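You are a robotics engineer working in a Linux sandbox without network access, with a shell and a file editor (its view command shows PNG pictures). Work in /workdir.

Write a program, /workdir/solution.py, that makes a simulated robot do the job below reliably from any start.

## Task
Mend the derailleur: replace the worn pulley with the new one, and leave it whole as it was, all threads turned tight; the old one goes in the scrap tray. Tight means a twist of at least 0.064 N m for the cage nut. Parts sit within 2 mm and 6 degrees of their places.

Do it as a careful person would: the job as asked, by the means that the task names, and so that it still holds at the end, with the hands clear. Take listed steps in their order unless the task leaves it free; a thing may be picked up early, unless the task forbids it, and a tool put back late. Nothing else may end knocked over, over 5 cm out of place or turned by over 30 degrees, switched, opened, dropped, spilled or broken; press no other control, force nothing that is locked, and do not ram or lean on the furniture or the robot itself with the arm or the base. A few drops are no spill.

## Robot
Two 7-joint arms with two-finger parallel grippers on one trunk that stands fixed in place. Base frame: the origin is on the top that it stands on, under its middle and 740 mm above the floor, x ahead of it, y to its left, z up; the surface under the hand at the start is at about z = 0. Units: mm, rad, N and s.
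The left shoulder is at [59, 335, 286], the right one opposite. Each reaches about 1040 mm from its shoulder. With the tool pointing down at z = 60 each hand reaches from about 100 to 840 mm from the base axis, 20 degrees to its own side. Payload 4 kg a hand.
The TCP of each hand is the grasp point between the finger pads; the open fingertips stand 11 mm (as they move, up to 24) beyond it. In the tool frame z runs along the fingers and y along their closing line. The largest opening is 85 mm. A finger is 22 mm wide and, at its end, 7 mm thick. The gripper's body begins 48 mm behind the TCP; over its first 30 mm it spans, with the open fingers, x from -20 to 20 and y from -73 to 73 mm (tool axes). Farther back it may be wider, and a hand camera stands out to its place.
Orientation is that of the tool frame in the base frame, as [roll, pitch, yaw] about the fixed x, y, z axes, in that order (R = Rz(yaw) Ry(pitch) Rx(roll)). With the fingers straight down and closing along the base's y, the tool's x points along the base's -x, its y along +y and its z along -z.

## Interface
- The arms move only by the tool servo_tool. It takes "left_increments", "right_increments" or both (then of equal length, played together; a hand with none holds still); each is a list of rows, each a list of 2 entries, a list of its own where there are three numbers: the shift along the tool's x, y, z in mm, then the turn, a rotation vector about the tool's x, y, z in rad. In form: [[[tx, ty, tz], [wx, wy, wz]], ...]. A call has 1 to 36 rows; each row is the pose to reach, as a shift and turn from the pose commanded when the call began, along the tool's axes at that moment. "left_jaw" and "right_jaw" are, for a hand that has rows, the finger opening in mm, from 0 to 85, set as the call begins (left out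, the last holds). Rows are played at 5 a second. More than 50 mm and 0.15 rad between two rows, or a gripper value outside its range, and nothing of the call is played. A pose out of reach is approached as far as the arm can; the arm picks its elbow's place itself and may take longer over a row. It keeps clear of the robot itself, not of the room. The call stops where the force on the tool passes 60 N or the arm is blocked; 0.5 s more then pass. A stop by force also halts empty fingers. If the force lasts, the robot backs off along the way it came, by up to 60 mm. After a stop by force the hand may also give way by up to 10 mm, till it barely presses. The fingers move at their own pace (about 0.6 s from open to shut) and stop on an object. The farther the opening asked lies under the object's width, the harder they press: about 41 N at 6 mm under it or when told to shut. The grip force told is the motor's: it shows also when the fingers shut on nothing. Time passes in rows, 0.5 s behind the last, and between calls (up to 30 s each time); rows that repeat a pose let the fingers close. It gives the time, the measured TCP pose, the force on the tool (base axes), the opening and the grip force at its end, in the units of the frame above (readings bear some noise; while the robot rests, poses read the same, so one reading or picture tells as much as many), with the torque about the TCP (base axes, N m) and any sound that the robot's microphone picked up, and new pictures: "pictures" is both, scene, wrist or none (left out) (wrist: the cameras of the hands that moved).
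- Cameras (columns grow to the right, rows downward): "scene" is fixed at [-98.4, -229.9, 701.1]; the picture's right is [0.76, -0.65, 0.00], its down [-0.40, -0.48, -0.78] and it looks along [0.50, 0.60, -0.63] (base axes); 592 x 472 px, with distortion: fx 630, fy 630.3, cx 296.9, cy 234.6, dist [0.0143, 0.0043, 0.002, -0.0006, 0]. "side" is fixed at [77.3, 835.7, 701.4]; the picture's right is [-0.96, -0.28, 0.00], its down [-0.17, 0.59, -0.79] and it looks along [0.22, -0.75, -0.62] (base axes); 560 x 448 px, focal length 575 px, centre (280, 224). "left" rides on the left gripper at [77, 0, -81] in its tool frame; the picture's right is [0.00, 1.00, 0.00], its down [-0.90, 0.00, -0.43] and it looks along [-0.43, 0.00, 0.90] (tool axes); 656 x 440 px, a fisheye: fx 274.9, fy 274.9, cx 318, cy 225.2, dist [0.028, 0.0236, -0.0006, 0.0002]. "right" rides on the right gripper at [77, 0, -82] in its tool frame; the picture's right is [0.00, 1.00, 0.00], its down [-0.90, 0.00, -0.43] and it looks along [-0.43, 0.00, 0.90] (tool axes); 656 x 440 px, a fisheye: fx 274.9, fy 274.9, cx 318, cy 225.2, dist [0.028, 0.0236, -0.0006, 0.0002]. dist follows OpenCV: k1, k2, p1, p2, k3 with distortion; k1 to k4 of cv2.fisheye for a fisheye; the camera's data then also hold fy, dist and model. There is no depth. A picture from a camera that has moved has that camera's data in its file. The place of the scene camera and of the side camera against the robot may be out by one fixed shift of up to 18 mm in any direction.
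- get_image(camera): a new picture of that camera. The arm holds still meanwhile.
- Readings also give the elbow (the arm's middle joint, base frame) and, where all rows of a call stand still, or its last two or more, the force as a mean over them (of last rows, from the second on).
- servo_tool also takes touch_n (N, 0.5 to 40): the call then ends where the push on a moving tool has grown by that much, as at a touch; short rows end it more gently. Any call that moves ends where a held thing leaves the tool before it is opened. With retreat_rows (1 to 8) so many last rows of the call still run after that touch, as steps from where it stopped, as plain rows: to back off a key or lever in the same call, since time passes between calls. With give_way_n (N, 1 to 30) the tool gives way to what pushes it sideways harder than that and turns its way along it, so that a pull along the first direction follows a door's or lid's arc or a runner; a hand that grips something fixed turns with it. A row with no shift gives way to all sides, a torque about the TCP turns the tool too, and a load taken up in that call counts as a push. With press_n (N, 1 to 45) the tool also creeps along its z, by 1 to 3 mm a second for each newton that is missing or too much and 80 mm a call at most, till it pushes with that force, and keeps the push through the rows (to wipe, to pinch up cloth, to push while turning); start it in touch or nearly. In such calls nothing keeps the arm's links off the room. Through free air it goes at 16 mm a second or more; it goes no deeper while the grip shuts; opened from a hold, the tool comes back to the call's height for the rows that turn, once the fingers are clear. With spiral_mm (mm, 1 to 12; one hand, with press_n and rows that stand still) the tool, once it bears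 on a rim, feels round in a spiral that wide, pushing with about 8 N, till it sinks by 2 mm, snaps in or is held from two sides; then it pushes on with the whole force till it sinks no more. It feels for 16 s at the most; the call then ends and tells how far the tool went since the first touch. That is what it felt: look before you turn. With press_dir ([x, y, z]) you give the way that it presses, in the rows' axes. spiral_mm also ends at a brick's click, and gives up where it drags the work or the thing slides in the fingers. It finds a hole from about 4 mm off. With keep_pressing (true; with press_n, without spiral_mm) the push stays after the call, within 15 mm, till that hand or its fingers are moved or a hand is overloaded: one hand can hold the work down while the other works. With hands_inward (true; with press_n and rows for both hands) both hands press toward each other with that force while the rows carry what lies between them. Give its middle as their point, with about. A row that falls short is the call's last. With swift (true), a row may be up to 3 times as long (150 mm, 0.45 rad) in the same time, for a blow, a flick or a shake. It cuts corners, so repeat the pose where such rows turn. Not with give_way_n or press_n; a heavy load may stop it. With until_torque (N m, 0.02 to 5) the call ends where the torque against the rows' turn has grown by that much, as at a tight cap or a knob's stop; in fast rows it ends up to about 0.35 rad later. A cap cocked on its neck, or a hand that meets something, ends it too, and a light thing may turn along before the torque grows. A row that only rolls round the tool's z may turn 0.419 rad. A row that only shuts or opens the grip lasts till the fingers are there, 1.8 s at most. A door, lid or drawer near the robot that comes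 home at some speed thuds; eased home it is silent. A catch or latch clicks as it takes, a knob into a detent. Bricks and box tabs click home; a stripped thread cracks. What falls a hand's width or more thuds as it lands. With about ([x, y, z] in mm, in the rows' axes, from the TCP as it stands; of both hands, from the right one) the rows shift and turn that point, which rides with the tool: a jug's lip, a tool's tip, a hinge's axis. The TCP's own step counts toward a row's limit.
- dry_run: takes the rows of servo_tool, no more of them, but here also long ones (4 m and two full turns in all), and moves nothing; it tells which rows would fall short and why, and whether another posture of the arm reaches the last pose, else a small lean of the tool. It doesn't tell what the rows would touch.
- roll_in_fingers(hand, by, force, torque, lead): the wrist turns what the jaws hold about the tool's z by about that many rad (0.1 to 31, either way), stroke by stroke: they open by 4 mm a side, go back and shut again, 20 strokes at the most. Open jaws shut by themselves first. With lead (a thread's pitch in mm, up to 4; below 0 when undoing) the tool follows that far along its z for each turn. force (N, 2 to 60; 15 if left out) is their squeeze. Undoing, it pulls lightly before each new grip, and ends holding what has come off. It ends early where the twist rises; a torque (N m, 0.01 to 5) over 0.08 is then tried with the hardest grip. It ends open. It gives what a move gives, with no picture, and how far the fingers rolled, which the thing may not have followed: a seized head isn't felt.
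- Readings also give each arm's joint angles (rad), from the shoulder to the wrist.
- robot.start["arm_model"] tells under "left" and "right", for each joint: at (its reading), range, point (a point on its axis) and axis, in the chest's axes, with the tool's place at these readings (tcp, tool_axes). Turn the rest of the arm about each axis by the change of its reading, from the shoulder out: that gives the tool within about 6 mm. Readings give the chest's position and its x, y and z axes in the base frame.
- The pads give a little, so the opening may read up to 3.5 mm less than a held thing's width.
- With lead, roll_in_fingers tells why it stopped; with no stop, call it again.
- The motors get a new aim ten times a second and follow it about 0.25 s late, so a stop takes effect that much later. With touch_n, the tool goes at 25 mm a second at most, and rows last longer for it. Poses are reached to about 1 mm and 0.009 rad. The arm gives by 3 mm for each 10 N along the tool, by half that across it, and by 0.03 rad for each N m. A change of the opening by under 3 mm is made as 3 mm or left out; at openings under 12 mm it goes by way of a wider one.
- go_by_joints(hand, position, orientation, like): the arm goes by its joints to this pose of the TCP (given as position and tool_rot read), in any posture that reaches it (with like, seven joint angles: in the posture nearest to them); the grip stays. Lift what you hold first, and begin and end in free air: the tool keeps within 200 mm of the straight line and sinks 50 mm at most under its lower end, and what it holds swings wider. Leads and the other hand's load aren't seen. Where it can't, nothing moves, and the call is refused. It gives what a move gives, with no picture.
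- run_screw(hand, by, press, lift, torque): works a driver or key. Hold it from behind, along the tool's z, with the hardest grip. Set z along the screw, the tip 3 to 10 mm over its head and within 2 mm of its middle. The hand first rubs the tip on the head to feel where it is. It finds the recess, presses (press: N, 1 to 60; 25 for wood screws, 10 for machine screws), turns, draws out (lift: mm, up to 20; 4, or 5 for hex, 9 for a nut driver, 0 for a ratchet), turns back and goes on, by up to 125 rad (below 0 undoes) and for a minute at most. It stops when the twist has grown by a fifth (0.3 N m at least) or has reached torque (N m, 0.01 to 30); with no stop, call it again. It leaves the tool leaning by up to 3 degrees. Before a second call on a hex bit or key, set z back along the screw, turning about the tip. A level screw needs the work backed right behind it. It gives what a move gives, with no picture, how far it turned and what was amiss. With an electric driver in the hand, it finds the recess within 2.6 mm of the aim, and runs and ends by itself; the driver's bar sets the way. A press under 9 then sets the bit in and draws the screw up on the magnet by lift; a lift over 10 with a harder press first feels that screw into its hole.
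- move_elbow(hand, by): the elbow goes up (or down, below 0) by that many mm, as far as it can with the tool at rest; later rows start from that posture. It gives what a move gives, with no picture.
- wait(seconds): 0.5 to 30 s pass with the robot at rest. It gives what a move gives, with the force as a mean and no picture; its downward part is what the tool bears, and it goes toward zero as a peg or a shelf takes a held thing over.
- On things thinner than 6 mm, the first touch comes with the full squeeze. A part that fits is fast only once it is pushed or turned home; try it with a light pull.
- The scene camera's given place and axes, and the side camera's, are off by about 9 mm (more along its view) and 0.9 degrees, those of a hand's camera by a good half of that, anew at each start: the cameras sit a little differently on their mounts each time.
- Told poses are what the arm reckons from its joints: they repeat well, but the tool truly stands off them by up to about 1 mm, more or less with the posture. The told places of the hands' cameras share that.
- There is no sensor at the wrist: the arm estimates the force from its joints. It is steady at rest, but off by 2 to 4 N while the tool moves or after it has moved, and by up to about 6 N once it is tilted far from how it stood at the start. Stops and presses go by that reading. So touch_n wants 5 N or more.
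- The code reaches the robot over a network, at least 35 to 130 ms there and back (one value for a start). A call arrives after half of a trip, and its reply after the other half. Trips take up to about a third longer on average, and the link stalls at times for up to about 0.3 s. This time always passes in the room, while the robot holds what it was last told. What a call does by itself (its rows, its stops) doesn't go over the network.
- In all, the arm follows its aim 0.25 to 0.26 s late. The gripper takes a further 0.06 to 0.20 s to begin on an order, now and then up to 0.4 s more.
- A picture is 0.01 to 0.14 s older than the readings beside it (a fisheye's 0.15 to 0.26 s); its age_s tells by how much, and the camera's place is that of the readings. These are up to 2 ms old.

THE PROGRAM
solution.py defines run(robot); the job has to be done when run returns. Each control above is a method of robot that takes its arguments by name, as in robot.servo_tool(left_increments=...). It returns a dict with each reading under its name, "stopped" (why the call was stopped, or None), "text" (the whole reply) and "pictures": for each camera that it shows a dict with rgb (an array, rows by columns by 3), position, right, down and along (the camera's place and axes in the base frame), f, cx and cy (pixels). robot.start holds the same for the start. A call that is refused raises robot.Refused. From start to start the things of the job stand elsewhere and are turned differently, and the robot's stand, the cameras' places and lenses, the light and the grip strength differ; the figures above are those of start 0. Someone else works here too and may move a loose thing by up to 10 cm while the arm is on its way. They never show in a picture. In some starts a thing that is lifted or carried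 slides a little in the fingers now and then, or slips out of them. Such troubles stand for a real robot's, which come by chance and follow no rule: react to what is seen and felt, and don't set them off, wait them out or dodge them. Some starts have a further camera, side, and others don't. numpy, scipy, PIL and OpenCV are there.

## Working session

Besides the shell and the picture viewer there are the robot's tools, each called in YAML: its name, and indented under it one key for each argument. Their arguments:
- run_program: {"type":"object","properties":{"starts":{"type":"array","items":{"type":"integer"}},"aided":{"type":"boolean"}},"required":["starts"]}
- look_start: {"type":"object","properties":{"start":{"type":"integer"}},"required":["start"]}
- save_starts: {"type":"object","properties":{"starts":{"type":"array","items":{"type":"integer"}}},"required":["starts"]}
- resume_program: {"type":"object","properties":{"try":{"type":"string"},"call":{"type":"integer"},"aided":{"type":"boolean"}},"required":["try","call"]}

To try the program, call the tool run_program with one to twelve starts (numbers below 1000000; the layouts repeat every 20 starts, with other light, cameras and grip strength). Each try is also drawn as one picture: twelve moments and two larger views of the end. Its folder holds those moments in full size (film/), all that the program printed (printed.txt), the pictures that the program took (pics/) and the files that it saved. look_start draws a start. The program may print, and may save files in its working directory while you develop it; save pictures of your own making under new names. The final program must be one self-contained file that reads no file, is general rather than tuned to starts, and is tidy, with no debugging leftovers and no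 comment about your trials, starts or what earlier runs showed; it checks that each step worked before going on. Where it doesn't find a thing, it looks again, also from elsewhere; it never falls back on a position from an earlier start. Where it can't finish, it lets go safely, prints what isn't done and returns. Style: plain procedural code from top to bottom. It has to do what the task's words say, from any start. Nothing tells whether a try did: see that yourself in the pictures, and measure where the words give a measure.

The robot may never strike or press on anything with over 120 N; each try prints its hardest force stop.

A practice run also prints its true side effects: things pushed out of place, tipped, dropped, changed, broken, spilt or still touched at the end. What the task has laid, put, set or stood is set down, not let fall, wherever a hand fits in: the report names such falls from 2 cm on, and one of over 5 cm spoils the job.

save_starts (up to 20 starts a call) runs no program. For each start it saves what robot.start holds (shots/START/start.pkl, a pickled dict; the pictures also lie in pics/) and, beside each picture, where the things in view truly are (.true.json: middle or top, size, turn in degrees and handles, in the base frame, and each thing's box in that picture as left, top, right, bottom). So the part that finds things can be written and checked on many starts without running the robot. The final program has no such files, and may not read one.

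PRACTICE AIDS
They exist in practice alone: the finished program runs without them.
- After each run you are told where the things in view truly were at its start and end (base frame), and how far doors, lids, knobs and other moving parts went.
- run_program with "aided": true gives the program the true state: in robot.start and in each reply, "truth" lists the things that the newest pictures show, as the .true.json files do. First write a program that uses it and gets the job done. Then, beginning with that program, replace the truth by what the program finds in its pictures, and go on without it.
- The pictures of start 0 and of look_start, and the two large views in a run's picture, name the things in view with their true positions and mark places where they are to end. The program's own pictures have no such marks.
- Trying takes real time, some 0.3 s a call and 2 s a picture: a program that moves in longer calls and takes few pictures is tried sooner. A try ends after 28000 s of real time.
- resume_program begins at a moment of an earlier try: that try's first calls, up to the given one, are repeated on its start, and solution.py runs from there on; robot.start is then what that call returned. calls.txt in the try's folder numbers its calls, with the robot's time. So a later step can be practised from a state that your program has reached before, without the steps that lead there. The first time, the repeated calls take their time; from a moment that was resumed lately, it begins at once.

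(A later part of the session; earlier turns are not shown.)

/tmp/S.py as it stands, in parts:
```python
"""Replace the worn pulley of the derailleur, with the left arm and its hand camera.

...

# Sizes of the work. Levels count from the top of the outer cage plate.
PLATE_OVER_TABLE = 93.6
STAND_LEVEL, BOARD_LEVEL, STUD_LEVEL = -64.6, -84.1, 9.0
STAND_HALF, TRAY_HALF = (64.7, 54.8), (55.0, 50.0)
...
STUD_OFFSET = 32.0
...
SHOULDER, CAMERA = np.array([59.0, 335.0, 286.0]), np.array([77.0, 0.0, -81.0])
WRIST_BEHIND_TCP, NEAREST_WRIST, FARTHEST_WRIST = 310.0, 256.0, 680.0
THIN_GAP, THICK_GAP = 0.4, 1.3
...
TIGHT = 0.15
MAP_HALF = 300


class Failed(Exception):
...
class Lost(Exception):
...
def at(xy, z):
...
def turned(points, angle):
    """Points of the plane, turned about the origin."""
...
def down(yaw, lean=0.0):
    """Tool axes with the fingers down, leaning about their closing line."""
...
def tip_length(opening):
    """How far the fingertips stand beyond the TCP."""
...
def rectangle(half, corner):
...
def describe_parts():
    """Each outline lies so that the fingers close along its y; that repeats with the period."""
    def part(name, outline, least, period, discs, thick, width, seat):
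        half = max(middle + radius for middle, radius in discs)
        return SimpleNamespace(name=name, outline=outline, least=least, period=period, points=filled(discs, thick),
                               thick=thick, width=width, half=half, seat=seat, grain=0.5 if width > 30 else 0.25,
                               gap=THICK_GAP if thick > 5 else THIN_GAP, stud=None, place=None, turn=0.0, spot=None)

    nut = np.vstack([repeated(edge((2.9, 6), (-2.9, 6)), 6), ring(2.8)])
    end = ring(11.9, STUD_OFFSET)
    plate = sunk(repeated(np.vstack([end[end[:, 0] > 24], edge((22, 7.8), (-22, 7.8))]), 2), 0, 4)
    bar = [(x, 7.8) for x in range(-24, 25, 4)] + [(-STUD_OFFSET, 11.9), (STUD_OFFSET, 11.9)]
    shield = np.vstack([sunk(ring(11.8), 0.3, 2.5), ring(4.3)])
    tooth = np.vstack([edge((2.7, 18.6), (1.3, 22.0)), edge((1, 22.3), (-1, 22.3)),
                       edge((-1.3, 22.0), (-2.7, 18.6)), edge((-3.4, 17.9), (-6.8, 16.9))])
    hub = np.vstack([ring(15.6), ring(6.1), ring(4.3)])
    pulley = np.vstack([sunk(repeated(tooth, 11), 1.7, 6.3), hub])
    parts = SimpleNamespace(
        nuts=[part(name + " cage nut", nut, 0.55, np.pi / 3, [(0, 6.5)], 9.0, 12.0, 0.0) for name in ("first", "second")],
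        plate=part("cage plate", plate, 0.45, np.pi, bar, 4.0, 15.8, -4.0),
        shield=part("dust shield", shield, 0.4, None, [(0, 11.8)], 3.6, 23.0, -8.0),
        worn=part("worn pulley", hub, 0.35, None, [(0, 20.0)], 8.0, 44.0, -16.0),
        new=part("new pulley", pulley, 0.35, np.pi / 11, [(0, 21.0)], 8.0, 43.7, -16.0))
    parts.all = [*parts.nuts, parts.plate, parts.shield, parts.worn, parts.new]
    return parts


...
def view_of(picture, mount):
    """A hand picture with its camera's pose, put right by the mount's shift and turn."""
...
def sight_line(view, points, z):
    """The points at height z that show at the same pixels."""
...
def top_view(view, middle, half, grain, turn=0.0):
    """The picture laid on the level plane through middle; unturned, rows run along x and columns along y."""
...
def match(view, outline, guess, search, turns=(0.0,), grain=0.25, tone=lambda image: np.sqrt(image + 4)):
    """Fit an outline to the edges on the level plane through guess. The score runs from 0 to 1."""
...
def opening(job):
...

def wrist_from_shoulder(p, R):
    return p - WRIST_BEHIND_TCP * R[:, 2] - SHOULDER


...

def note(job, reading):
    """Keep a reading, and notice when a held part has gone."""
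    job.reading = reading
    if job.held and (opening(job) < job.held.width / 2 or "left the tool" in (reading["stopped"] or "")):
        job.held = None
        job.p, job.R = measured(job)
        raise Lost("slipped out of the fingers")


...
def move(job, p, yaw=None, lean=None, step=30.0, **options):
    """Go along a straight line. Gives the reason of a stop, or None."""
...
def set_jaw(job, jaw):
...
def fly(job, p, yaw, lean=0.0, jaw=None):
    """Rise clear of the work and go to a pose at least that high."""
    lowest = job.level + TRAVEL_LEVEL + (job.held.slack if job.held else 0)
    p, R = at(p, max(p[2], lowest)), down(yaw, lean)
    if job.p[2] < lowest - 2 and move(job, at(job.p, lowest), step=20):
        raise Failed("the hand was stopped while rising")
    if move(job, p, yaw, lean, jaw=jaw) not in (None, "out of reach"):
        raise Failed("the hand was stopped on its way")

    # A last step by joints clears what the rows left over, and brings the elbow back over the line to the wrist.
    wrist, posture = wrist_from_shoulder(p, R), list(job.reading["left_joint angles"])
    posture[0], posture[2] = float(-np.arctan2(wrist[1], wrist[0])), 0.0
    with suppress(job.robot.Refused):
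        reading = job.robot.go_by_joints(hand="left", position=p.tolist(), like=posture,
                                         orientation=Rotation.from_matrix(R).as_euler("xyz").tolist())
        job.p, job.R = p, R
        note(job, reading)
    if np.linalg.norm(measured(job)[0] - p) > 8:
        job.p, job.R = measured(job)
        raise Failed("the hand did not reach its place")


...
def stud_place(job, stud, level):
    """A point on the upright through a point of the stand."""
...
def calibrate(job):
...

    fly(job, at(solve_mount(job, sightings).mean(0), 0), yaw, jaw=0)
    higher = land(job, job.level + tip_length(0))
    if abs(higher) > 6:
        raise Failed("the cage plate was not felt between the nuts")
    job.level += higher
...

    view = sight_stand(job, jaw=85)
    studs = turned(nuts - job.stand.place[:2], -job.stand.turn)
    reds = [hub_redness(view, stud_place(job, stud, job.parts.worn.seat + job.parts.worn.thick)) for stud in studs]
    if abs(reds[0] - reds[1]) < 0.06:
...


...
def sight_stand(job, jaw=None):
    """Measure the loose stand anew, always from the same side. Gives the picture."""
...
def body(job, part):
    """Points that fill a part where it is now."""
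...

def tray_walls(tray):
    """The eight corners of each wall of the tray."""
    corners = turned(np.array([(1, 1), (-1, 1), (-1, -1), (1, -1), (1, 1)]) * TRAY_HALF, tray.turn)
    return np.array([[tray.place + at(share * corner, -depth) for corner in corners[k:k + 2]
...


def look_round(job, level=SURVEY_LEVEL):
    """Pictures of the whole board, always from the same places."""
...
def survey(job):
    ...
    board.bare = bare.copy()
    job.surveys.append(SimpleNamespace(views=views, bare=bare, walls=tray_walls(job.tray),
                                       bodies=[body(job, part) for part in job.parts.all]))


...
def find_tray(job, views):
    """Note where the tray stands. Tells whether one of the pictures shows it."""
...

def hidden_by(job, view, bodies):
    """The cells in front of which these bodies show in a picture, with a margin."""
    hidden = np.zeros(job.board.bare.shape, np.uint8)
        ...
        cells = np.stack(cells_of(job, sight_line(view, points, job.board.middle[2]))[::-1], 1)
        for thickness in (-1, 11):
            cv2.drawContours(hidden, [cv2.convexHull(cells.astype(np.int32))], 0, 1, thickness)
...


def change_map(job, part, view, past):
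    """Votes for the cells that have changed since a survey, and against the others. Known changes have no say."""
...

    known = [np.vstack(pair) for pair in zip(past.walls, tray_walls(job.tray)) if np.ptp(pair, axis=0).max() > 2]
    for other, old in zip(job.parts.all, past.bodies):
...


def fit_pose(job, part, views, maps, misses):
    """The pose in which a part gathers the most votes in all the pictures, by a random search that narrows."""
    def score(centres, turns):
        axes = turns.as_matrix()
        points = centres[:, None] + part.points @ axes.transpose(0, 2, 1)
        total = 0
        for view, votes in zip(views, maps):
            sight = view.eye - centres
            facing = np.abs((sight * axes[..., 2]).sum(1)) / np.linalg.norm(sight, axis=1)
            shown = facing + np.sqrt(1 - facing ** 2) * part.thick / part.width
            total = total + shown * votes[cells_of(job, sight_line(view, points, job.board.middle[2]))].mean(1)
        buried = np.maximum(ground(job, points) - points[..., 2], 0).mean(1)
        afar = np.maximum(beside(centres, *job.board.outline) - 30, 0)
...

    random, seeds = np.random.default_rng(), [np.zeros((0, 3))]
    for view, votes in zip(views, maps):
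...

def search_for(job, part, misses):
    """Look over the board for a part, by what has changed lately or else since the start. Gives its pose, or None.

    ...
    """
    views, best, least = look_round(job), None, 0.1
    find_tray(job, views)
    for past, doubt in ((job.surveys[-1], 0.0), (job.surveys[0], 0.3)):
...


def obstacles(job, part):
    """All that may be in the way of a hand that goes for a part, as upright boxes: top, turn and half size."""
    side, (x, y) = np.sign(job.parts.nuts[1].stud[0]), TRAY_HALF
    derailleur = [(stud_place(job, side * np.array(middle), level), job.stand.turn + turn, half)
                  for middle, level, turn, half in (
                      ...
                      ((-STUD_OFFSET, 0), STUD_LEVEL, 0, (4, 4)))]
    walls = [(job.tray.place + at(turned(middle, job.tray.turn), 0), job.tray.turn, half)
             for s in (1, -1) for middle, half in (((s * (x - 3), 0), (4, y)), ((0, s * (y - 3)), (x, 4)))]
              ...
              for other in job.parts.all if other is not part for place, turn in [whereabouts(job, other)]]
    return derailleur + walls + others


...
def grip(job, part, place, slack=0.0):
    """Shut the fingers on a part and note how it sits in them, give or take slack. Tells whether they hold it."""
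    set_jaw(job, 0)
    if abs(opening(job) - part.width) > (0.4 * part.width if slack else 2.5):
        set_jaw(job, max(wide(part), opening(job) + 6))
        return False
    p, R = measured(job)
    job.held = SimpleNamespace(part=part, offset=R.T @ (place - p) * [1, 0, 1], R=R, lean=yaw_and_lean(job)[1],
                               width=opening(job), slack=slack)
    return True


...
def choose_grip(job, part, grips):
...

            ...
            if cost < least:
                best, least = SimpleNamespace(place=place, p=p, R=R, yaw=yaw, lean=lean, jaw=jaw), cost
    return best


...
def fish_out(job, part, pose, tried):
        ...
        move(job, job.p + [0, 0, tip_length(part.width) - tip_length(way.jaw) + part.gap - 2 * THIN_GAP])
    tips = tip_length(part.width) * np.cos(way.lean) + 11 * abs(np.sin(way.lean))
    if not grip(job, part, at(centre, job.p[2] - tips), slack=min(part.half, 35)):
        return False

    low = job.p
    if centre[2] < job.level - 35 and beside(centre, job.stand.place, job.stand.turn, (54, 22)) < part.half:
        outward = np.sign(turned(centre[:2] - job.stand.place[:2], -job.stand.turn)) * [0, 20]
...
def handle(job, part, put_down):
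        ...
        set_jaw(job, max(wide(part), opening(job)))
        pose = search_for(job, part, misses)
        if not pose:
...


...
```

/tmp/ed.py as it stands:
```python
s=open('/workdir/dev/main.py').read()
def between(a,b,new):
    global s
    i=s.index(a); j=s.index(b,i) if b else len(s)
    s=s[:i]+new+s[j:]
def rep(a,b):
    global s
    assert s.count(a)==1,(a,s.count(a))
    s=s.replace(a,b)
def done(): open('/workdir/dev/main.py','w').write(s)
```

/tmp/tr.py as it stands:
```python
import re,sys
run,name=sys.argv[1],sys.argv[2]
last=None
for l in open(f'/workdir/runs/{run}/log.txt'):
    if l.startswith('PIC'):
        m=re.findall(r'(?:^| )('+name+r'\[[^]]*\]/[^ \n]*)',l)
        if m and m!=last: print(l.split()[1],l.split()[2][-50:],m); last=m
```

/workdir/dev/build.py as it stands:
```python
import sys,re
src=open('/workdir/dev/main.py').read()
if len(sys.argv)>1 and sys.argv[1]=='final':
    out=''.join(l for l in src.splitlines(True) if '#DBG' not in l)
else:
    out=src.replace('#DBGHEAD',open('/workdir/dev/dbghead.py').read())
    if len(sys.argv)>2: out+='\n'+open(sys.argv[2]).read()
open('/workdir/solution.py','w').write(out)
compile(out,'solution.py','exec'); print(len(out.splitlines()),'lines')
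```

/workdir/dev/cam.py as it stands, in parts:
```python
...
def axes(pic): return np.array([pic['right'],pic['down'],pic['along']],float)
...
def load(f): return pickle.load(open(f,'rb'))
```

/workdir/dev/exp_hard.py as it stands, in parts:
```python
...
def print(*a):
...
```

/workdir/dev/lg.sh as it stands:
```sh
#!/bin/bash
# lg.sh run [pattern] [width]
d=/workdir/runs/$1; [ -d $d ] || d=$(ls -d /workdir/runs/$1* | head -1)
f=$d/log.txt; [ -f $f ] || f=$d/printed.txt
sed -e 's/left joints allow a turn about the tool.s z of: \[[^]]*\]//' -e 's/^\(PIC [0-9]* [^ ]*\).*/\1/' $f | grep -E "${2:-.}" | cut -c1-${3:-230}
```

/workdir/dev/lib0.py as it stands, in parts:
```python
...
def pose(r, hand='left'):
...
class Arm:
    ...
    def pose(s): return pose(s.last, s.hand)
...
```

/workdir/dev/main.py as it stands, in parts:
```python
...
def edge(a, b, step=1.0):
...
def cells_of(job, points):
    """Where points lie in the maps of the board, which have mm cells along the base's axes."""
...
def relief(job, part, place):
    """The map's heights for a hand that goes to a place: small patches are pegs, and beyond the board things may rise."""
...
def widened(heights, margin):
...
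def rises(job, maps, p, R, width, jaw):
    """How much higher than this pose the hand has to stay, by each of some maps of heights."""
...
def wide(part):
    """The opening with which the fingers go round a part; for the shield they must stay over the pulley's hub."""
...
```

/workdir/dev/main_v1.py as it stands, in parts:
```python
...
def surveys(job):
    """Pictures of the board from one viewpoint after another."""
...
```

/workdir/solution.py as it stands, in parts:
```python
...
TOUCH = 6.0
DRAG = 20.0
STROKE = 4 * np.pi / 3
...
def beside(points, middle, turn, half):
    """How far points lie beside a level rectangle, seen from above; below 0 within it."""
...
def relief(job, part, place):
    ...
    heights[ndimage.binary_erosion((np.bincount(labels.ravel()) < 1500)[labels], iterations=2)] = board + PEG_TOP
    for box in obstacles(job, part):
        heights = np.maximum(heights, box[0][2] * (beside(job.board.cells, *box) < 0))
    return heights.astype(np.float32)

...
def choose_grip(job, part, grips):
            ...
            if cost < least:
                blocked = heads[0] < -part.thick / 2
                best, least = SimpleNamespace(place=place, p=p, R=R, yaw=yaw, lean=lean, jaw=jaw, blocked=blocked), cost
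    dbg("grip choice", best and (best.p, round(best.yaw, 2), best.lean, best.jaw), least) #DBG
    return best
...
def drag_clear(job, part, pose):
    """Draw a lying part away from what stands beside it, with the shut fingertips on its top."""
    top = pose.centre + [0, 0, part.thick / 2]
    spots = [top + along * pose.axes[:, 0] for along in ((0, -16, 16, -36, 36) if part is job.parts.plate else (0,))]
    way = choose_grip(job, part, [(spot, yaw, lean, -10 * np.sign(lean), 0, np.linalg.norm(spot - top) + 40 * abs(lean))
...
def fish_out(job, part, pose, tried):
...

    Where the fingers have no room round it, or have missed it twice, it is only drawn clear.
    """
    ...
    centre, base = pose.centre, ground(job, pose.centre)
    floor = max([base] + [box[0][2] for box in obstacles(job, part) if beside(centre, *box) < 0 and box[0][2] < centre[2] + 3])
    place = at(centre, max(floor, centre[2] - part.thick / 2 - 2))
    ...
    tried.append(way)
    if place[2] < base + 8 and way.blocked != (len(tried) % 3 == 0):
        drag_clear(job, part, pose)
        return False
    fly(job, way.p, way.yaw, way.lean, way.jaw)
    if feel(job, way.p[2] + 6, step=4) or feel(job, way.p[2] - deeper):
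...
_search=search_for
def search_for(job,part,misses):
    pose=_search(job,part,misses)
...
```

```bash
cd /workdir && F='s/handle\///g;s/ rt[0-9]*//;s/np.float64//g;s/array//g;s/ e\[.*Tz[^ ]*//'; for r in 163 166; do tail -8 runs/023_start$r/calls.txt | cut -c1-100 | tr '\n' ';'; echo; dev/lg.sh 023_start$r 'grip choice|J\[' 260 | tail -4 | sed -e "$F" | cut -c1-170; dev/lg.sh 023_start$r . 330 | tail -4 | sed -e "$F" | cut -c1-230; done
```

```text
1457 2199.0 s servo_tool;1458 2200.2 s wait;1459 2201.3 s wait;1460 2201.4 s get_image;1461 2202.2 s servo_tool;1462 2203.4 s servo_tool;1463 2204.2 s servo_tool;1464 2205.0 s servo_tool;
  2156.3 trial/search_for/search_for/look_round/look_at/fly/fly p[314.  369.7 258.8] w85.2/0.2 J[-0.08, -0.06, 0.07, 2.08, 0.0, 1.12, -1.42] 
  2166.7 trial/fish_out/look_closer/look_at/fly/fly p[256.1 339.7 160.5] w85.2/0.1 J[-0.04, -0.03, 0.0, 2.45, 0.01, 0.72, -1.54] 
## grip choice (([255.449, 386.855,  46.731]), (-4.69), (-0.375), 32.8) 203.79946171604507
  2180.6 trial/fish_out/fly/fly p[255.  386.8 145.3] w32.8/0.0 J[0.2, 0.35, 1.17, 2.39, 2.52, -1.05, -0.16] 
  2203.4 dbg_failure/look_at/fly/fly/move p[311.2 296.  253. ] w85.2/0.1 J left hand out of reach, approached as far as the arm can: row 3 (row 3: the arm would meet the other arm; short by 8.0 mm and 0.035 rad) | 
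dbg failure Failed('the hand did not reach its place')
  2204.2 let_go/set_jaw p[311.3 295.7 252.9] w85.2/0.1 J 
  2205.0 let_go/move p[311.3 295.7 252.9] w85.2/0.1 J left hand out of reach, approached as far as the arm can: row 1 (row 1: the arm would meet the other arm; short by 6.0 mm and 0.0 rad) | 
1384 2034.9 s wait;1385 2035.0 s get_image;1386 2039.0 s servo_tool;1387 2040.3 s servo_tool;1388 2045.1 s servo_tool;1389 2047.8 s servo_tool;1390 2048.8 s servo_tool;1391 2050.9 s servo_tool;
  1986.5 trial/search_for/search_for/look_round/look_at/fly/fly p[365.2 318.  259.2] w85.3/0.1 J[0.06, 0.05, 0.02, 1.97, 0.0, 1.12, -1.61] 
  1996.4 trial/fish_out/look_closer/look_at/fly/fly p[275.8 260.3 160.7] w85.3/0.1 J[0.2, 0.05, -0.11, 2.37, 0.0, 0.72, -1.88] 
## grip choice (([274.435, 325.022,  29.03 ]), (-4.71), (-0.5), 23.8) 152.60339448112654
  2009.7 trial/fish_out/fly/fly p[274.7 324.8 145.5] w23.5/0.1 J[-0.36, 0.26, 0.28, 2.39, 2.54, -0.92, -0.46] 
  2045.1 let_go/feel/move p[359.1 279.8 163.1] w16.0/21.6 J 
  2047.8 let_go/feel/move p[358.4 279.4 128.5] w16.0/21.7 J  | stopped in row 11 (left hand): the force on the tool changed by as much as was asked; the commanded pose now lies on the row's line, as far along as the tool got
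  2048.8 let_go/set_jaw p[358.4 279.4 128.4] w25.2/0.1 J 
  2050.9 let_go/move p[357.8 281.4 258.6] w25.2/0.0 J 
```

```bash
cd /workdir && grep -B3 " 2009.7 s" runs/023_start166/calls.txt | tr '\n' ';'; grep -B3 " 2180.6 s" runs/023_start163/calls.txt | tr '\n' ';'; echo; dev/lg.sh 023_start166 . 400 | grep -B1 "^  2009.7" | head -1 | sed 's/.* J //' | cut -c1-200; cat > /tmp/ik.py <<'EOF'
import sys,glob,pickle; sys.path.insert(0,'/tmp')
from S import *
UPPER_ARM,FOREARM=420.8,314.4
def posture_for(p, R):
    wrist = p - WRIST_BEHIND_TCP * R[:, 2] - SHOULDER
    elbow = np.arccos(np.clip((wrist @ wrist - UPPER_ARM ** 2 - FOREARM ** 2) / (2 * UPPER_ARM * FOREARM), -1, 1))
    lift = np.arctan2(np.hypot(*wrist[:2]), wrist[2]) - np.angle(UPPER_ARM + FOREARM * np.exp(1j * elbow))
    swing = np.arctan2(wrist[1], wrist[0])
    hand = Rotation.from_euler("ZY", [swing, lift + elbow]).inv() * Rotation.from_matrix(R)
    return np.r_[-swing, lift, 0, elbow, hand.as_euler("ZYZ")]
np.set_printoptions(precision=2,suppress=True)
E=[]
for f in sorted(glob.glob('/workdir/runs/021_start111/v*.pkl')):
    r=pickle.load(open(f,'rb'))['last']; J=np.array(r['left_joint angles'])
    E.append(posture_for(np.array(r['left_position']),Rotation.from_euler('xyz',r['left_tool_rot']).as_matrix())-J)
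print(np.median(E,0),np.abs(E).max(0))
for p,y,l in (((255.4,386.9,46.7),-4.69,-.375),((255.4,386.9,146),-4.69,-.375),((274.4,325,29),-4.71,-.5),((274.4,325,146),-4.71,-.5)): print(posture_for(np.array(p),down(y,l)))
print([np.arccos((d*d-UPPER_ARM**2-FOREARM**2)/(2*UPPER_ARM*FOREARM)) for d in (256,680)])
EOF
python3 /tmp/ik.py
```

```text
1370 1997.4 s wait;1371 1997.5 s get_image;1372 2003.6 s servo_tool;1373 2009.7 s go_by_joints;1445 2167.8 s wait;1446 2167.9 s get_image;1447 2174.3 s servo_tool;1448 2180.6 s go_by_joints;
left hand out of reach, approached as far as the arm can: row 12 (row 12: joint 4 at its end (1 is at the shoulder); short by 4.0 mm and 0.122 rad) | 
[ 0.   -0.   -0.02 -0.   -0.    0.    3.12] [0.27 0.01 0.21 0.01 0.14 0.01 3.25]
[-0.71  0.54  0.    2.48 -0.69  0.46 -0.22]
[-0.71  0.2   0.    2.37 -0.39  0.86 -0.59]
[-0.57  0.67  0.    2.49 -1.03  0.49  0.03]
[-0.57  0.25  0.    2.39 -0.56  0.87 -0.56]
[np.float64(2.4899768964309916), np.float64(0.7887052409916324)]
```

```bash
cd /workdir && cat > /tmp/e4.py <<'EOF'
exec(open('/tmp/ed.py').read())
rep("WRIST_BEHIND_TCP, NEAREST_WRIST, FARTHEST_WRIST = 310.0, 256.0, 680.0","UPPER_ARM, FOREARM, WRIST_TO_TCP = 420.8, 314.4, 310.0")
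rep("DRAG = 20.0","DRAG = 30.0")
between('def wrist_from_shoulder(','def note(','''def posture_for(p, R):
    """The joint angles for a pose, with the elbow over the line from the shoulder to the wrist."""
    wrist = p - WRIST_TO_TCP * R[:, 2] - SHOULDER
    elbow = np.arccos(np.clip((wrist @ wrist - UPPER_ARM ** 2 - FOREARM ** 2) / (2 * UPPER_ARM * FOREARM), -1, 1))
    swing = np.arctan2(wrist[1], wrist[0])
    bow = np.arctan2(np.hypot(*wrist[:2]), wrist[2]) - np.angle(UPPER_ARM + FOREARM * np.exp(1j * elbow))
    hand = Rotation.from_euler("ZY", [swing, bow + elbow]).inv() * Rotation.from_matrix(R * [-1, -1, 1])
    return np.r_[-swing, bow, 0, elbow, hand.as_euler("ZYZ")]


def reachable(p, R):
    elbow, twist, bend, roll = posture_for(p, R)[3:]
    return 0.79 < elbow < 2.49 and abs(twist) < 1.3 and bend > 0.1 and abs(roll) < 2.9


''')
rep('''    wrist, posture = wrist_from_shoulder(p, R), list(job.reading["left_joint angles"])
    posture[0], posture[2] = float(-np.arctan2(wrist[1], wrist[0])), 0.0
''','')
rep("like=posture,","like=posture_for(p, R).tolist(),")
rep('''Tells whether they hold it."""
    set_jaw(job, 0)
''','''Tells whether they hold it."""
    if part.width > 30:
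        # The fingertips reach farther as they shut, so they need room below to shut on less than the part's width.
        set_jaw(job, part.width - 8)
        if opening(job) < part.width - 6:
            move(job, job.p + [0, 0, tip_length(0) - tip_length(part.width)])
    set_jaw(job, 0)
''')
rep('''                blocked = heads[0] < -part.thick / 2
                best, least = SimpleNamespace(place=place, p=p, R=R, yaw=yaw, lean=lean, jaw=jaw, blocked=blocked), cost
''','''                best, least = SimpleNamespace(place=place, p=p, R=R, yaw=yaw, lean=lean, jaw=jaw), cost
''')
rep('''    if place[2] < base + 8 and way.blocked != (len(tried) % 3 == 0):
        drag_clear(job, part, pose)
        return False
''','')
rep('''    tips = tip_length(part.width) * np.cos(way.lean) + 11 * abs(np.sin(way.lean))
    if not grip(job, part, at(centre, job.p[2] - tips), slack=min(part.half, 35)):
        return False
''','''    tips = job.p[2] - tip_length(part.width) * np.cos(way.lean) - 11 * abs(np.sin(way.lean))
    blocked = tips > centre[2] + (part.points @ pose.axes[2]).max() + (4 if place[2] < base + 3 else 12)
    if blocked or not grip(job, part, at(centre, tips), slack=min(part.half, 35)):
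        if place[2] < base + 16 and (blocked or len(tried) % 2 == 0):
            drag_clear(job, part, pose)
        return False
''')
rep('''    Where the fingers have no room round it, or have missed it twice, it is only drawn clear.''','''    Where the fingers find no room round it, or miss it twice, it is only drawn clear.''')
rep('''    top = pose.centre + [0, 0, part.thick / 2]
    spots =''','''    top = pose.centre + [0, 0, max(part.thick, part.width * abs(pose.axes[2, 1])) / 2]
    spots =''')
rep('''SimpleNamespace(views=views, bare=bare, walls=tray_walls(job.tray),''','''SimpleNamespace(views=views, bare=bare, stand=job.stand, walls=tray_walls(job.tray),''')
between('def change_map(','    known = [','''def moved_along(job, view, stand, level):
    """An earlier view, shifted by as much as the stand has moved since, as that shows at one level."""
    old, new = (sight_line(view, at(one.place, job.level + level), job.board.middle[2]) for one in (stand, job.stand))
    turn = Rotation.from_euler("z", job.stand.turn - stand.turn).as_matrix()
    return SimpleNamespace(picture=view.picture, eye=new + turn @ (view.eye - old), axes=view.axes @ turn.T)


def change_map(job, part, view, past):
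    """Votes for the cells that have changed since a survey, and against the others. Known changes have no say."""
    earlier = min(past.views, key=lambda old: np.linalg.norm(old.eye - view.eye))
    shifted = [moved_along(job, earlier, past.stand, level) for level in (STAND_LEVEL, -10)]
    now, *thens = (np.log(ndimage.gaussian_filter(top_view(v, job.board.middle, MAP_HALF, 1.0), (0.7, 0.7, 0)) + 15)
                   for v in (view, earlier, *shifted))
    dark = np.maximum(now, thens[0]).max(2) < np.log(45)
    now -= (cv2.medianBlur(np.clip(128 + 100 * (now - thens[0]), 0, 255).astype(np.uint8), 71) - 128.0) / 100
    window = np.ones((3, 3), np.uint8)
    change = np.min([np.maximum(now - cv2.dilate(then, window), cv2.erode(then, window) - now).max(2) for then in thens], 0)

''')
rep('''    views, best, least = look_round(job), None, 0.1
''','''    sight_stand(job, jaw=85)
    views, best, least = look_round(job), None, 0.1
''')
done()
EOF
python3 /tmp/e4.py && python3 dev/build.py final && cp solution.py /tmp/S.py && cat > /tmp/srch.py <<'EOF'
import sys,glob,pickle,copy; sys.path.insert(0,'/tmp')
from S import *
import S
np.set_printoptions(precision=2,suppress=True)
def load(run,ck,which):
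    job=SimpleNamespace(**pickle.load(open(f'/workdir/runs/{run}/ck_{ck}.pkl','rb')))
    V=[pickle.load(open(f,'rb')) for f in sorted(glob.glob(f'/workdir/runs/{run}/v*.pkl'))]
    idx=[i for i,v in enumerate(V) if 'search_for/look_round' in v['where']]; idx=idx[5*which:][:5]
    sv=[v for v in V[:idx[0]] if 'survey/' in v['where']]
    first=SimpleNamespace(**pickle.load(open(f'/workdir/runs/{run}/ck_park_first_cage_nut.pkl','rb')))
    def mk(vs,j): return SimpleNamespace(views=[view_of(v['pic'],v['mount']) for v in vs],stand=vs[0]['stand'],walls=tray_walls(vs[0]['tray']),bodies=[body(j,p) for p in j.parts.all])
    z=job.board.middle[2]
    T=[t for t in sv[-1]['truth'] if 'centre' in t and t['centre'][2]<30]
    for p,n,k in ((job.parts.worn,'worn pulley',0),(job.parts.plate,'outer cage plate',0),(job.parts.shield,'dust shield',0),(job.parts.nuts[0],'cage nut',0),(job.parts.nuts[1],'cage nut',1)):
        t=[t for t in T if t['name']==n][k:k+1]
        if t: p.place,p.turn=at(t[0]['centre'],z),np.radians(t[0]['yaw'])
    job.surveys=[mk(sv[:5],first),mk(sv[-5:],job)]
    views=[view_of(V[i]['pic'],V[i]['mount']) for i in idx]; find_tray(job,views)
    job.stand=match(views[-1],rectangle(STAND_HALF,4),job.stand.place,20,job.stand.turn+np.arange(-.3,.3,.02),1.0)
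    return job,views,V[idx[-1]]['truth']
if __name__=='__main__':
  for run,ck,which in (('023_start161','park_worn_pulley',-1),('023_start171','park_worn_pulley',-1),('022_start140','scrap_worn_pulley',-1),('023_start173','park_worn_pulley',3),('023_start173','park_worn_pulley',6)):
    job,views,T=load(run,ck,which); part=job.parts.worn
    t=[(t['centre'],t['tilt']) for t in T if t['name']=='worn pulley']
    maps=[change_map(job,part,v,job.surveys[-1]) for v in views]
    print(run,t,[(p.centre.round(),round(np.degrees(np.arccos(abs(p.axes[2,2])))),round(float(p.score),2)) for p in [fit_pose(job,part,views,maps,[]) for _ in range(2)]])
EOF
python3 /tmp/srch.py
```

```text
1362 lines
023_start161 [([382.0, -19.0, 31.0], 81)] [(array([379., -19.,  32.]), 53, 0.01), (array([379., -19.,  32.]), 54, 0.01)]
023_start171 [([321.0, 308.0, 30.0], 90)] [(array([371., 220.,  37.]), 1, 0.0), (array([372., 311.,  15.]), 5, 0.01)]
022_start140 [([347.0, 212.0, 31.0], 90)] [(array([349., 207.,  28.]), 78, 0.13), (array([348., 206.,  29.]), 82, 0.12)]
023_start173 [([386.0, 161.0, 13.0], 180)] [(array([386., 155.,  24.]), 25, 0.06), (array([387., 153.,  22.]), 25, 0.06)]
023_start173 [([395.0, 157.0, 13.0], 180)] [(array([401., 300.,  25.]), 45, 0.14), (array([401., 301.,  25.]), 42, 0.14)]
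```

```bash
cd /workdir && cat > /tmp/s2.py <<'EOF'
from srch import *
rows=[]
for run,ck,which in (('023_start161','park_worn_pulley',-1),('023_start173','park_worn_pulley',3)):
    job,views,T=load(run,ck,which); part=job.parts.worn
    c=np.array([t['centre'] for t in T if t['name']=='worn pulley'][0]); i,j=cells_of(job,c)
    row=[]
    for v in (views[0],views[1],views[3]):
        m=change_map(job,part,v,job.surveys[-1])[i-50:i+50,j-50:j+50]
        im=top_view(v,job.board.middle,MAP_HALF,1.0)[i-50:i+50,j-50:j+50,::-1]
        row+=[im,np.dstack([128+127*m]*3)]
    rows.append(np.hstack(row))
cv2.imwrite('/tmp/c.png',cv2.resize(np.clip(np.vstack(rows),0,255).astype(np.uint8),None,fx=1.6,fy=1.6))
EOF
cd /tmp && python3 s2.py
```

```text
(no output)
```

View /tmp/c.png

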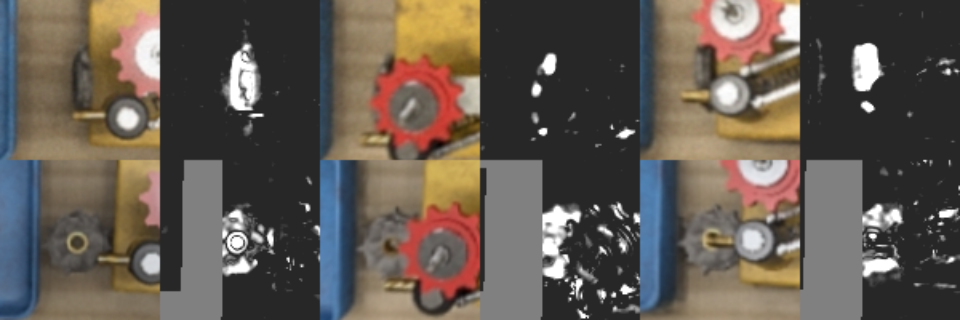

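```bash
cd /workdir && cat > /tmp/e5.py <<'EOF'
exec(open('/tmp/ed.py').read())
rep('''    """The pose in which a part gathers the most votes in all the pictures, by a random search that narrows."""
''','''    """The pose in which a part gathers the most votes in all the pictures, by a random search that narrows.

    What would lie behind the cage or the linkage gets no vote.
    """
''')
rep('''        for view, votes in zip(views, maps):
            sight =''','''        for view, votes, screen in zip(views, maps, screens):
            sight =''')
rep('''            total = total + shown * votes[cells_of(job, sight_line(view, points, job.board.middle[2]))].mean(1)
''','''            cells = cells_of(job, sight_line(view, points, job.board.middle[2]))
            behind = screen[cells] & (points[..., 2] < job.level + LOW_LEVEL)
            total = total + shown * np.where(behind, 0, votes[cells]).mean(1)
''')
rep('''    random, seeds = np.random''','''    tops = [[top + at(corner, 0) for corner in turned(CORNERS * half, turn)] for top, turn, half in derailleur(job)[1:]]
    screens = [hidden_by(job, view, np.array(tops), 0) for view in views]
    random, seeds = np.random''')
rep('''def hidden_by(job, view, bodies):
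    """The cells in front of which these bodies show in a picture, with a margin."""''','''def hidden_by(job, view, bodies, margin=5):
    """The cells in front of which these bodies show in a picture."""''')
rep("for thickness in (-1, 11):","for thickness in (-1, 2 * margin + 1):")
rep("np.array([(1, 1), (-1, 1), (-1, -1), (1, -1), (1, 1)]) * TRAY_HALF","CORNERS * TRAY_HALF")
rep('''MAP_HALF = 300
''','''MAP_HALF = 300
CORNERS = np.array([(1, 1), (-1, 1), (-1, -1), (1, -1), (1, 1)])
''')
rep("STAND_LEVEL, BOARD_LEVEL, STUD_LEVEL = -64.6, -84.1, 9.0","STUD_LEVEL, LOW_LEVEL, STAND_LEVEL, BOARD_LEVEL = 9.0, -35.0, -64.6, -84.1")
rep("centre[2] < job.level - 35","centre[2] < job.level + LOW_LEVEL")
between('def obstacles(','    walls = [','''def obstacles(job, part):
    """All that may be in the way of a hand that goes for a part, as upright boxes."""
    x, y = TRAY_HALF
''')
rep("return derailleur + walls + others","return derailleur(job) + walls + others")
rep('''def tray_walls(''','''def derailleur(job):
    """The stand, the linkage, the cage, the good pulley and the studs as upright boxes: top, turn and half size."""
    side = np.sign(job.parts.nuts[1].stud[0])
    return [(stud_place(job, side * np.array(middle), level), job.stand.turn + turn, half)
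            for middle, level, turn, half in (
                ((0, 0), STAND_LEVEL, 0, STAND_HALF), ((16, 22), -26, 0.36, (51, 13)), ((0, 0), -16, 0, (44, 12)),
                ((STUD_OFFSET, 0), -4, 0, (22, 22)), ((STUD_OFFSET, 0), STUD_LEVEL, 0, (4, 4)),
                ((-STUD_OFFSET, 0), STUD_LEVEL, 0, (4, 4)))]


def tray_walls(''')
rep("def search_for(job, part, misses):","def search_for(job, part, misses, least):")
rep("views, best, least = look_round(job), None, 0.1","views, best = look_round(job), None")
rep("pose = search_for(job, part, misses)","pose = search_for(job, part, misses, 0.1 if misses or not attempt else 0.02)")
done()
for f in ('plain','slip','hard'):
    p=f'/workdir/dev/exp_{f}.py'; t=open(p).read().replace('(job,part,misses)','(job,part,misses,least)'); open(p,'w').write(t)
EOF
python3 /tmp/e5.py && python3 dev/build.py final && cp solution.py /tmp/S.py && python3 dev/names.py; python3 /tmp/srch.py
```

```text
1375 lines
unused local rectangle x
unused local rectangle y
unused local blueness g
unused local misfit tops
unused local derailleur side
unused local tray_walls corners
unused local search_for past
unused local obstacles x
unused local obstacles y
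unused local rises cells
unused globals ['run']
long lines [1087]
023_start161 [([382.0, -19.0, 31.0], 81)] [(array([382., -17.,  31.]), 59, 0.06), (array([380., -19.,  28.]), 61, 0.06)]
023_start171 [([321.0, 308.0, 30.0], 90)] [(array([327., 371.,  51.]), 0, -0.0), (array([329., 372.,  51.]), 0, -0.0)]
022_start140 [([347.0, 212.0, 31.0], 90)] [(array([349., 209.,  29.]), 76, 0.13), (array([349., 209.,  29.]), 78, 0.13)]
023_start173 [([386.0, 161.0, 13.0], 180)] [(array([386., 157.,  19.]), 19, 0.07), (array([386., 157.,  19.]), 17, 0.07)]
023_start173 [([395.0, 157.0, 13.0], 180)] [(array([401., 300.,  26.]), 42, 0.14), (array([401., 300.,  26.]), 43, 0.14)]
```

```bash
cd /workdir && python3 /tmp/tr.py 023_start171 scrap_tray | cut -c1-110; sed -n 1087p solution.py; cat > /tmp/e6.py <<'EOF'
exec(open('/tmp/ed.py').read())
rep('''for box in obstacles(job, part) if beside(centre, *box) < 0 and box[0][2] < centre[2] + 3])''','''for box in obstacles(job, part)
                          if beside(centre, *box) < 0 and box[0][2] < centre[2] + 3])''')
done()
EOF
python3 /tmp/e6.py; python3 dev/build.py dbg dev/exp_hard.py
```

```text
1 find_stand/look_at/look ['scrap_tray[325, 242, 13]/-90.0/None']
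2 calibrate/look_at/look ['scrap_tray[325, 242, 13]/-90.0/None', 'scrap_tray[325, 242, 22]/-90.0/0']
62 survey/look_round/look_at/look ['scrap_tray[325, 242, 13]/-90.0/None']
63 survey/look_round/look_at/look ['scrap_tray[325, 242, 13]/-90.0/None', 'scrap_tray[325, 242, 22]/-90.0/0']
70 ndle/search_for/search_for/look_round/look_at/look ['scrap_tray[325, 242, 13]/-90.0/None']
71 ndle/search_for/search_for/look_round/look_at/look ['scrap_tray[325, 242, 13]/-90.0/None', 'scrap_tray[325,
76 ndle/search_for/search_for/look_round/look_at/look ['scrap_tray[325, 242, 13]/-90.0/None']
77 ndle/search_for/search_for/look_round/look_at/look ['scrap_tray[325, 242, 13]/-90.0/None', 'scrap_tray[325,
84 trial/survey/look_round/look_at/look ['scrap_tray[325, 242, 13]/-90.0/None']
85 trial/survey/look_round/look_at/look ['scrap_tray[325, 242, 13]/-90.0/None', 'scrap_tray[325, 242, 22]/-90.
92 ndle/search_for/search_for/look_round/look_at/look ['scrap_tray[325, 242, 13]/-90.0/None']
93 ndle/search_for/search_for/look_round/look_at/look ['scrap_tray[325, 242, 13]/-90.0/None', 'scrap_tray[325,
100 trial/survey/look_round/look_at/look ['scrap_tray[325, 242, 13]/-90.0/None']
101 trial/survey/look_round/look_at/look ['scrap_tray[325, 242, 13]/-90.0/None', 'scrap_tray[325, 242, 22]/-90
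107 ndle/search_for/search_for/look_round/look_at/look ['scrap_tray[325, 242, 13]/-90.0/None']
108 ndle/search_for/search_for/look_round/look_at/look ['scrap_tray[325, 242, 13]/-90.0/None', 'scrap_tray[325
116 ndle/search_for/search_for/look_round/look_at/look ['scrap_tray[325, 242, 13]/-90.0/None']
117 ndle/search_for/search_for/look_round/look_at/look ['scrap_tray[325, 242, 13]/-90.0/None', 'scrap_tray[325
122 ndle/search_for/search_for/look_round/look_at/look ['scrap_tray[325, 242, 13]/-90.0/None']
123 ndle/search_for/search_for/look_round/look_at/look ['scrap_tray[325, 242, 13]/-90.0/None', 'scrap_tray[325
130 ndle/search_for/search_for/look_round/look_at/look ['scrap_tray[325, 242, 13]/-90.0/None']
131 ndle/search_for/search_for/look_round/look_at/look ['scrap_tray[325, 242, 13]/-90.0/None', 'scrap_tray[325
138 ndle/search_for/search_for/look_round/look_at/look ['scrap_tray[325, 242, 13]/-90.0/None']
139 ndle/search_for/search_for/look_round/look_at/look ['scrap_tray[325, 242, 13]/-90.0/None', 'scrap_tray[325
146 trial/survey/look_round/look_at/look ['scrap_tray[325, 242, 13]/-90.0/None']
147 trial/survey/look_round/look_at/look ['scrap_tray[325, 242, 13]/-90.0/None', 'scrap_tray[325, 242, 22]/-90
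154 ndle/search_for/search_for/look_round/look_at/look ['scrap_tray[325, 242, 13]/-90.0/None']
155 ndle/search_for/search_for/look_round/look_at/look ['scrap_tray[325, 242, 13]/-90.0/None', 'scrap_tray[325
160 ndle/search_for/search_for/look_round/look_at/look ['scrap_tray[325, 242, 13]/-90.0/None']
161 ndle/search_for/search_for/look_round/look_at/look ['scrap_tray[325, 242, 13]/-90.0/None', 'scrap_tray[325
168 trial/survey/look_round/look_at/look ['scrap_tray[325, 242, 13]/-90.0/None']
169 trial/survey/look_round/look_at/look ['scrap_tray[325, 242, 13]/-90.0/None', 'scrap_tray[325, 242, 22]/-90
176 ndle/search_for/search_for/look_round/look_at/look ['scrap_tray[325, 242, 13]/-90.0/None']
177 ndle/search_for/search_for/look_round/look_at/look ['scrap_tray[325, 242, 13]/-90.0/None', 'scrap_tray[325
180 ndle/search_for/search_for/look_round/look_at/look ['scrap_tray[350, 262, 13]/-49.0/None', 'scrap_tray[350
182 ndle/search_for/search_for/look_round/look_at/look ['scrap_tray[350, 262, 13]/-49.0/None']
183 ndle/search_for/search_for/look_round/look_at/look ['scrap_tray[350, 262, 13]/-49.0/None', 'scrap_tray[350
188 ndle/search_for/search_for/look_round/look_at/look ['scrap_tray[350, 262, 13]/-49.0/None']
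189 ndle/search_for/search_for/look_round/look_at/look ['scrap_tray[350, 262, 13]/-49.0/None', 'scrap_tray[350
194 ndle/search_for/search_for/look_round/look_at/look ['scrap_tray[350, 262, 13]/-49.0/None']
195 ndle/search_for/search_for/look_round/look_at/look ['scrap_tray[350, 262, 13]/-49.0/None', 'scrap_tray[350
200 ndle/search_for/search_for/look_round/look_at/look ['scrap_tray[350, 262, 13]/-49.0/None']
201 ndle/search_for/search_for/look_round/look_at/look ['scrap_tray[350, 262, 13]/-49.0/None', 'scrap_tray[350
206 ndle/search_for/search_for/look_round/look_at/look ['scrap_tray[350, 262, 13]/-49.0/None']
207 ndle/search_for/search_for/look_round/look_at/look ['scrap_tray[350, 262, 13]/-49.0/None', 'scrap_tray[350
212 ndle/search_for/search_for/look_round/look_at/look ['scrap_tray[350, 262, 13]/-49.0/None']
213 ndle/search_for/search_for/look_round/look_at/look ['scrap_tray[350, 262, 13]/-49.0/None', 'scrap_tray[350
218 ndle/search_for/search_for/look_round/look_at/look ['scrap_tray[350, 262, 13]/-49.0/None']
219 ndle/search_for/search_for/look_round/look_at/look ['scrap_tray[350, 262, 13]/-49.0/None', 'scrap_tray[350
224 ndle/search_for/search_for/look_round/look_at/look ['scrap_tray[350, 262, 13]/-49.0/None']
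225 ndle/search_for/search_for/look_round/look_at/look ['scrap_tray[350, 262, 13]/-49.0/None', 'scrap_tray[350
230 ndle/search_for/search_for/look_round/look_at/look ['scrap_tray[350, 262, 13]/-49.0/None']
231 ndle/search_for/search_for/look_round/look_at/look ['scrap_tray[350, 262, 13]/-49.0/None', 'scrap_tray[350
236 ndle/search_for/search_for/look_round/look_at/look ['scrap_tray[350, 262, 13]/-49.0/None']
237 ndle/search_for/search_for/look_round/look_at/look ['scrap_tray[350, 262, 13]/-49.0/None', 'scrap_tray[350
242 ndle/search_for/search_for/look_round/look_at/look ['scrap_tray[350, 262, 13]/-49.0/None']
243 ndle/search_for/search_for/look_round/look_at/look ['scrap_tray[350, 262, 13]/-49.0/None', 'scrap_tray[350
248 ndle/search_for/search_for/look_round/look_at/look ['scrap_tray[350, 262, 13]/-49.0/None']
249 ndle/search_for/search_for/look_round/look_at/look ['scrap_tray[350, 262, 13]/-49.0/None', 'scrap_tray[350
254 ndle/search_for/search_for/look_round/look_at/look ['scrap_tray[350, 262, 13]/-49.0/None']
255 ndle/search_for/search_for/look_round/look_at/look ['scrap_tray[350, 262, 13]/-49.0/None', 'scrap_tray[350
    floor = max([base] + [box[0][2] for box in obstacles(job, part) if beside(centre, *box) < 0 and box[0][2] < centre[2] + 3])
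1519 lines
```

```bash
cd /workdir && F='s/handle\///g;s/ rt[0-9]*//;s/np.float64//g;s/array//g;s/ e\[[^]]*\]//;s/ Tz[^ ]*//;s/ J .*stopped.*/ STOP/;s/trial\///'; dev/lg.sh 023_start171 . 260 | awk '/^PIC 179 /{f=1} /^PIC 180 /{f=0} f' | grep -v -E '^   fit|PIC|search_for' | sed -e "$F" | cut -c1-125
```

```text
## grip choice (([309.47 , 296.797,  41.481]), (-5.49), (0.0), 61.0) 49.676211278939526
  1991.3 fish_out/fly/fly/move p[312.3 279.9 152.6] F[-0.8, 0.4, 1.7] w61.1/0.1 J 
  1994.9 fish_out/fly/fly/move p[309.8 297.  145.9] F[0.1, -1.2, 0.1] w61.1/0.0 J 
  1996.9 fish_out/fly/fly p[310.  296.8 146. ] F[0.6, -0.7, 1.3] w61.1/0.0 J[0.03, 0.14, -0.11, 2.33, 0.03, 0.67, 2.18] 
  2000.1 fish_out/feel/move p[309.4 297.2  94.6] F[-1.2, -0.9, 1.8] w61.1/0.1 J 
  2003.0 fish_out/feel/move p[309.7 296.8  47.2] F[-1.0, 0.0, 1.2] w61.1/0.1 J 
  2005.0 fish_out/feel/move p[309.6 296.7  41.6] F[-0.8, 0.1, 0.7] w61.1/0.0 J 
  2010.6 fish_out/grip/set_jaw p[310.3 295.3  41.8] F[-0.6, -4.9, 1.3] w11.2/30.0 J 
  2011.8 fish_out/grip/set_jaw p[309.5 296.5  41.1] F[0.3, -1.1, 1.3] w52.8/0.0 J 
## attempt 1 worn pulley fish False
  2012.6 set_jaw p[309.4 296.5  41.1] F[0.3, -1.1, 1.3] w52.8/0.1 J 
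```

```bash
cd /workdir && cat > /tmp/e7.py <<'EOF'
exec(open('/tmp/ed.py').read())
between('def grip(job','        set_jaw(job, max(wide(part), opening(job) + 6))','''def shut_on(job, part, rough):
    """Shut the fingers. Tells whether their opening fits the part; in a rough grip a pulley may stand on its edge."""
    if part.width > 30:
        set_jaw(job, part.width - 10)
        if opening(job) < part.width - 8:
            # The fingertips reach farther as they shut on, and must not catch anything on their way.
            raised = job.p + [0, 0, tip_length(0) - tip_length(part.width)]
            if not rough or rises(job, [widened(relief(job, part, raised), 1)], raised, job.R, 0, part.width - 10)[0]:
                return False
            move(job, raised)
    set_jaw(job, 0)
    narrowest = 0.6 * part.width if rough else part.width - 2.5
    return narrowest < opening(job) < part.width + 2.5 or part.width > 30 and abs(opening(job) - part.thick) < 1


def grip(job, part, place, slack=0.0):
    """Shut the fingers on a part and note how it sits in them, give or take slack. Tells whether they hold it."""
    if not shut_on(job, part, slack > 0):
''')
done()
EOF
python3 /tmp/e7.py; python3 dev/build.py final; python3 dev/names.py | tail -2; python3 dev/build.py dbg dev/exp_hard.py; cp dev/main.py dev/main_v6.py
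```

```text
1383 lines
unused globals ['run']
long lines []
1526 lines
```

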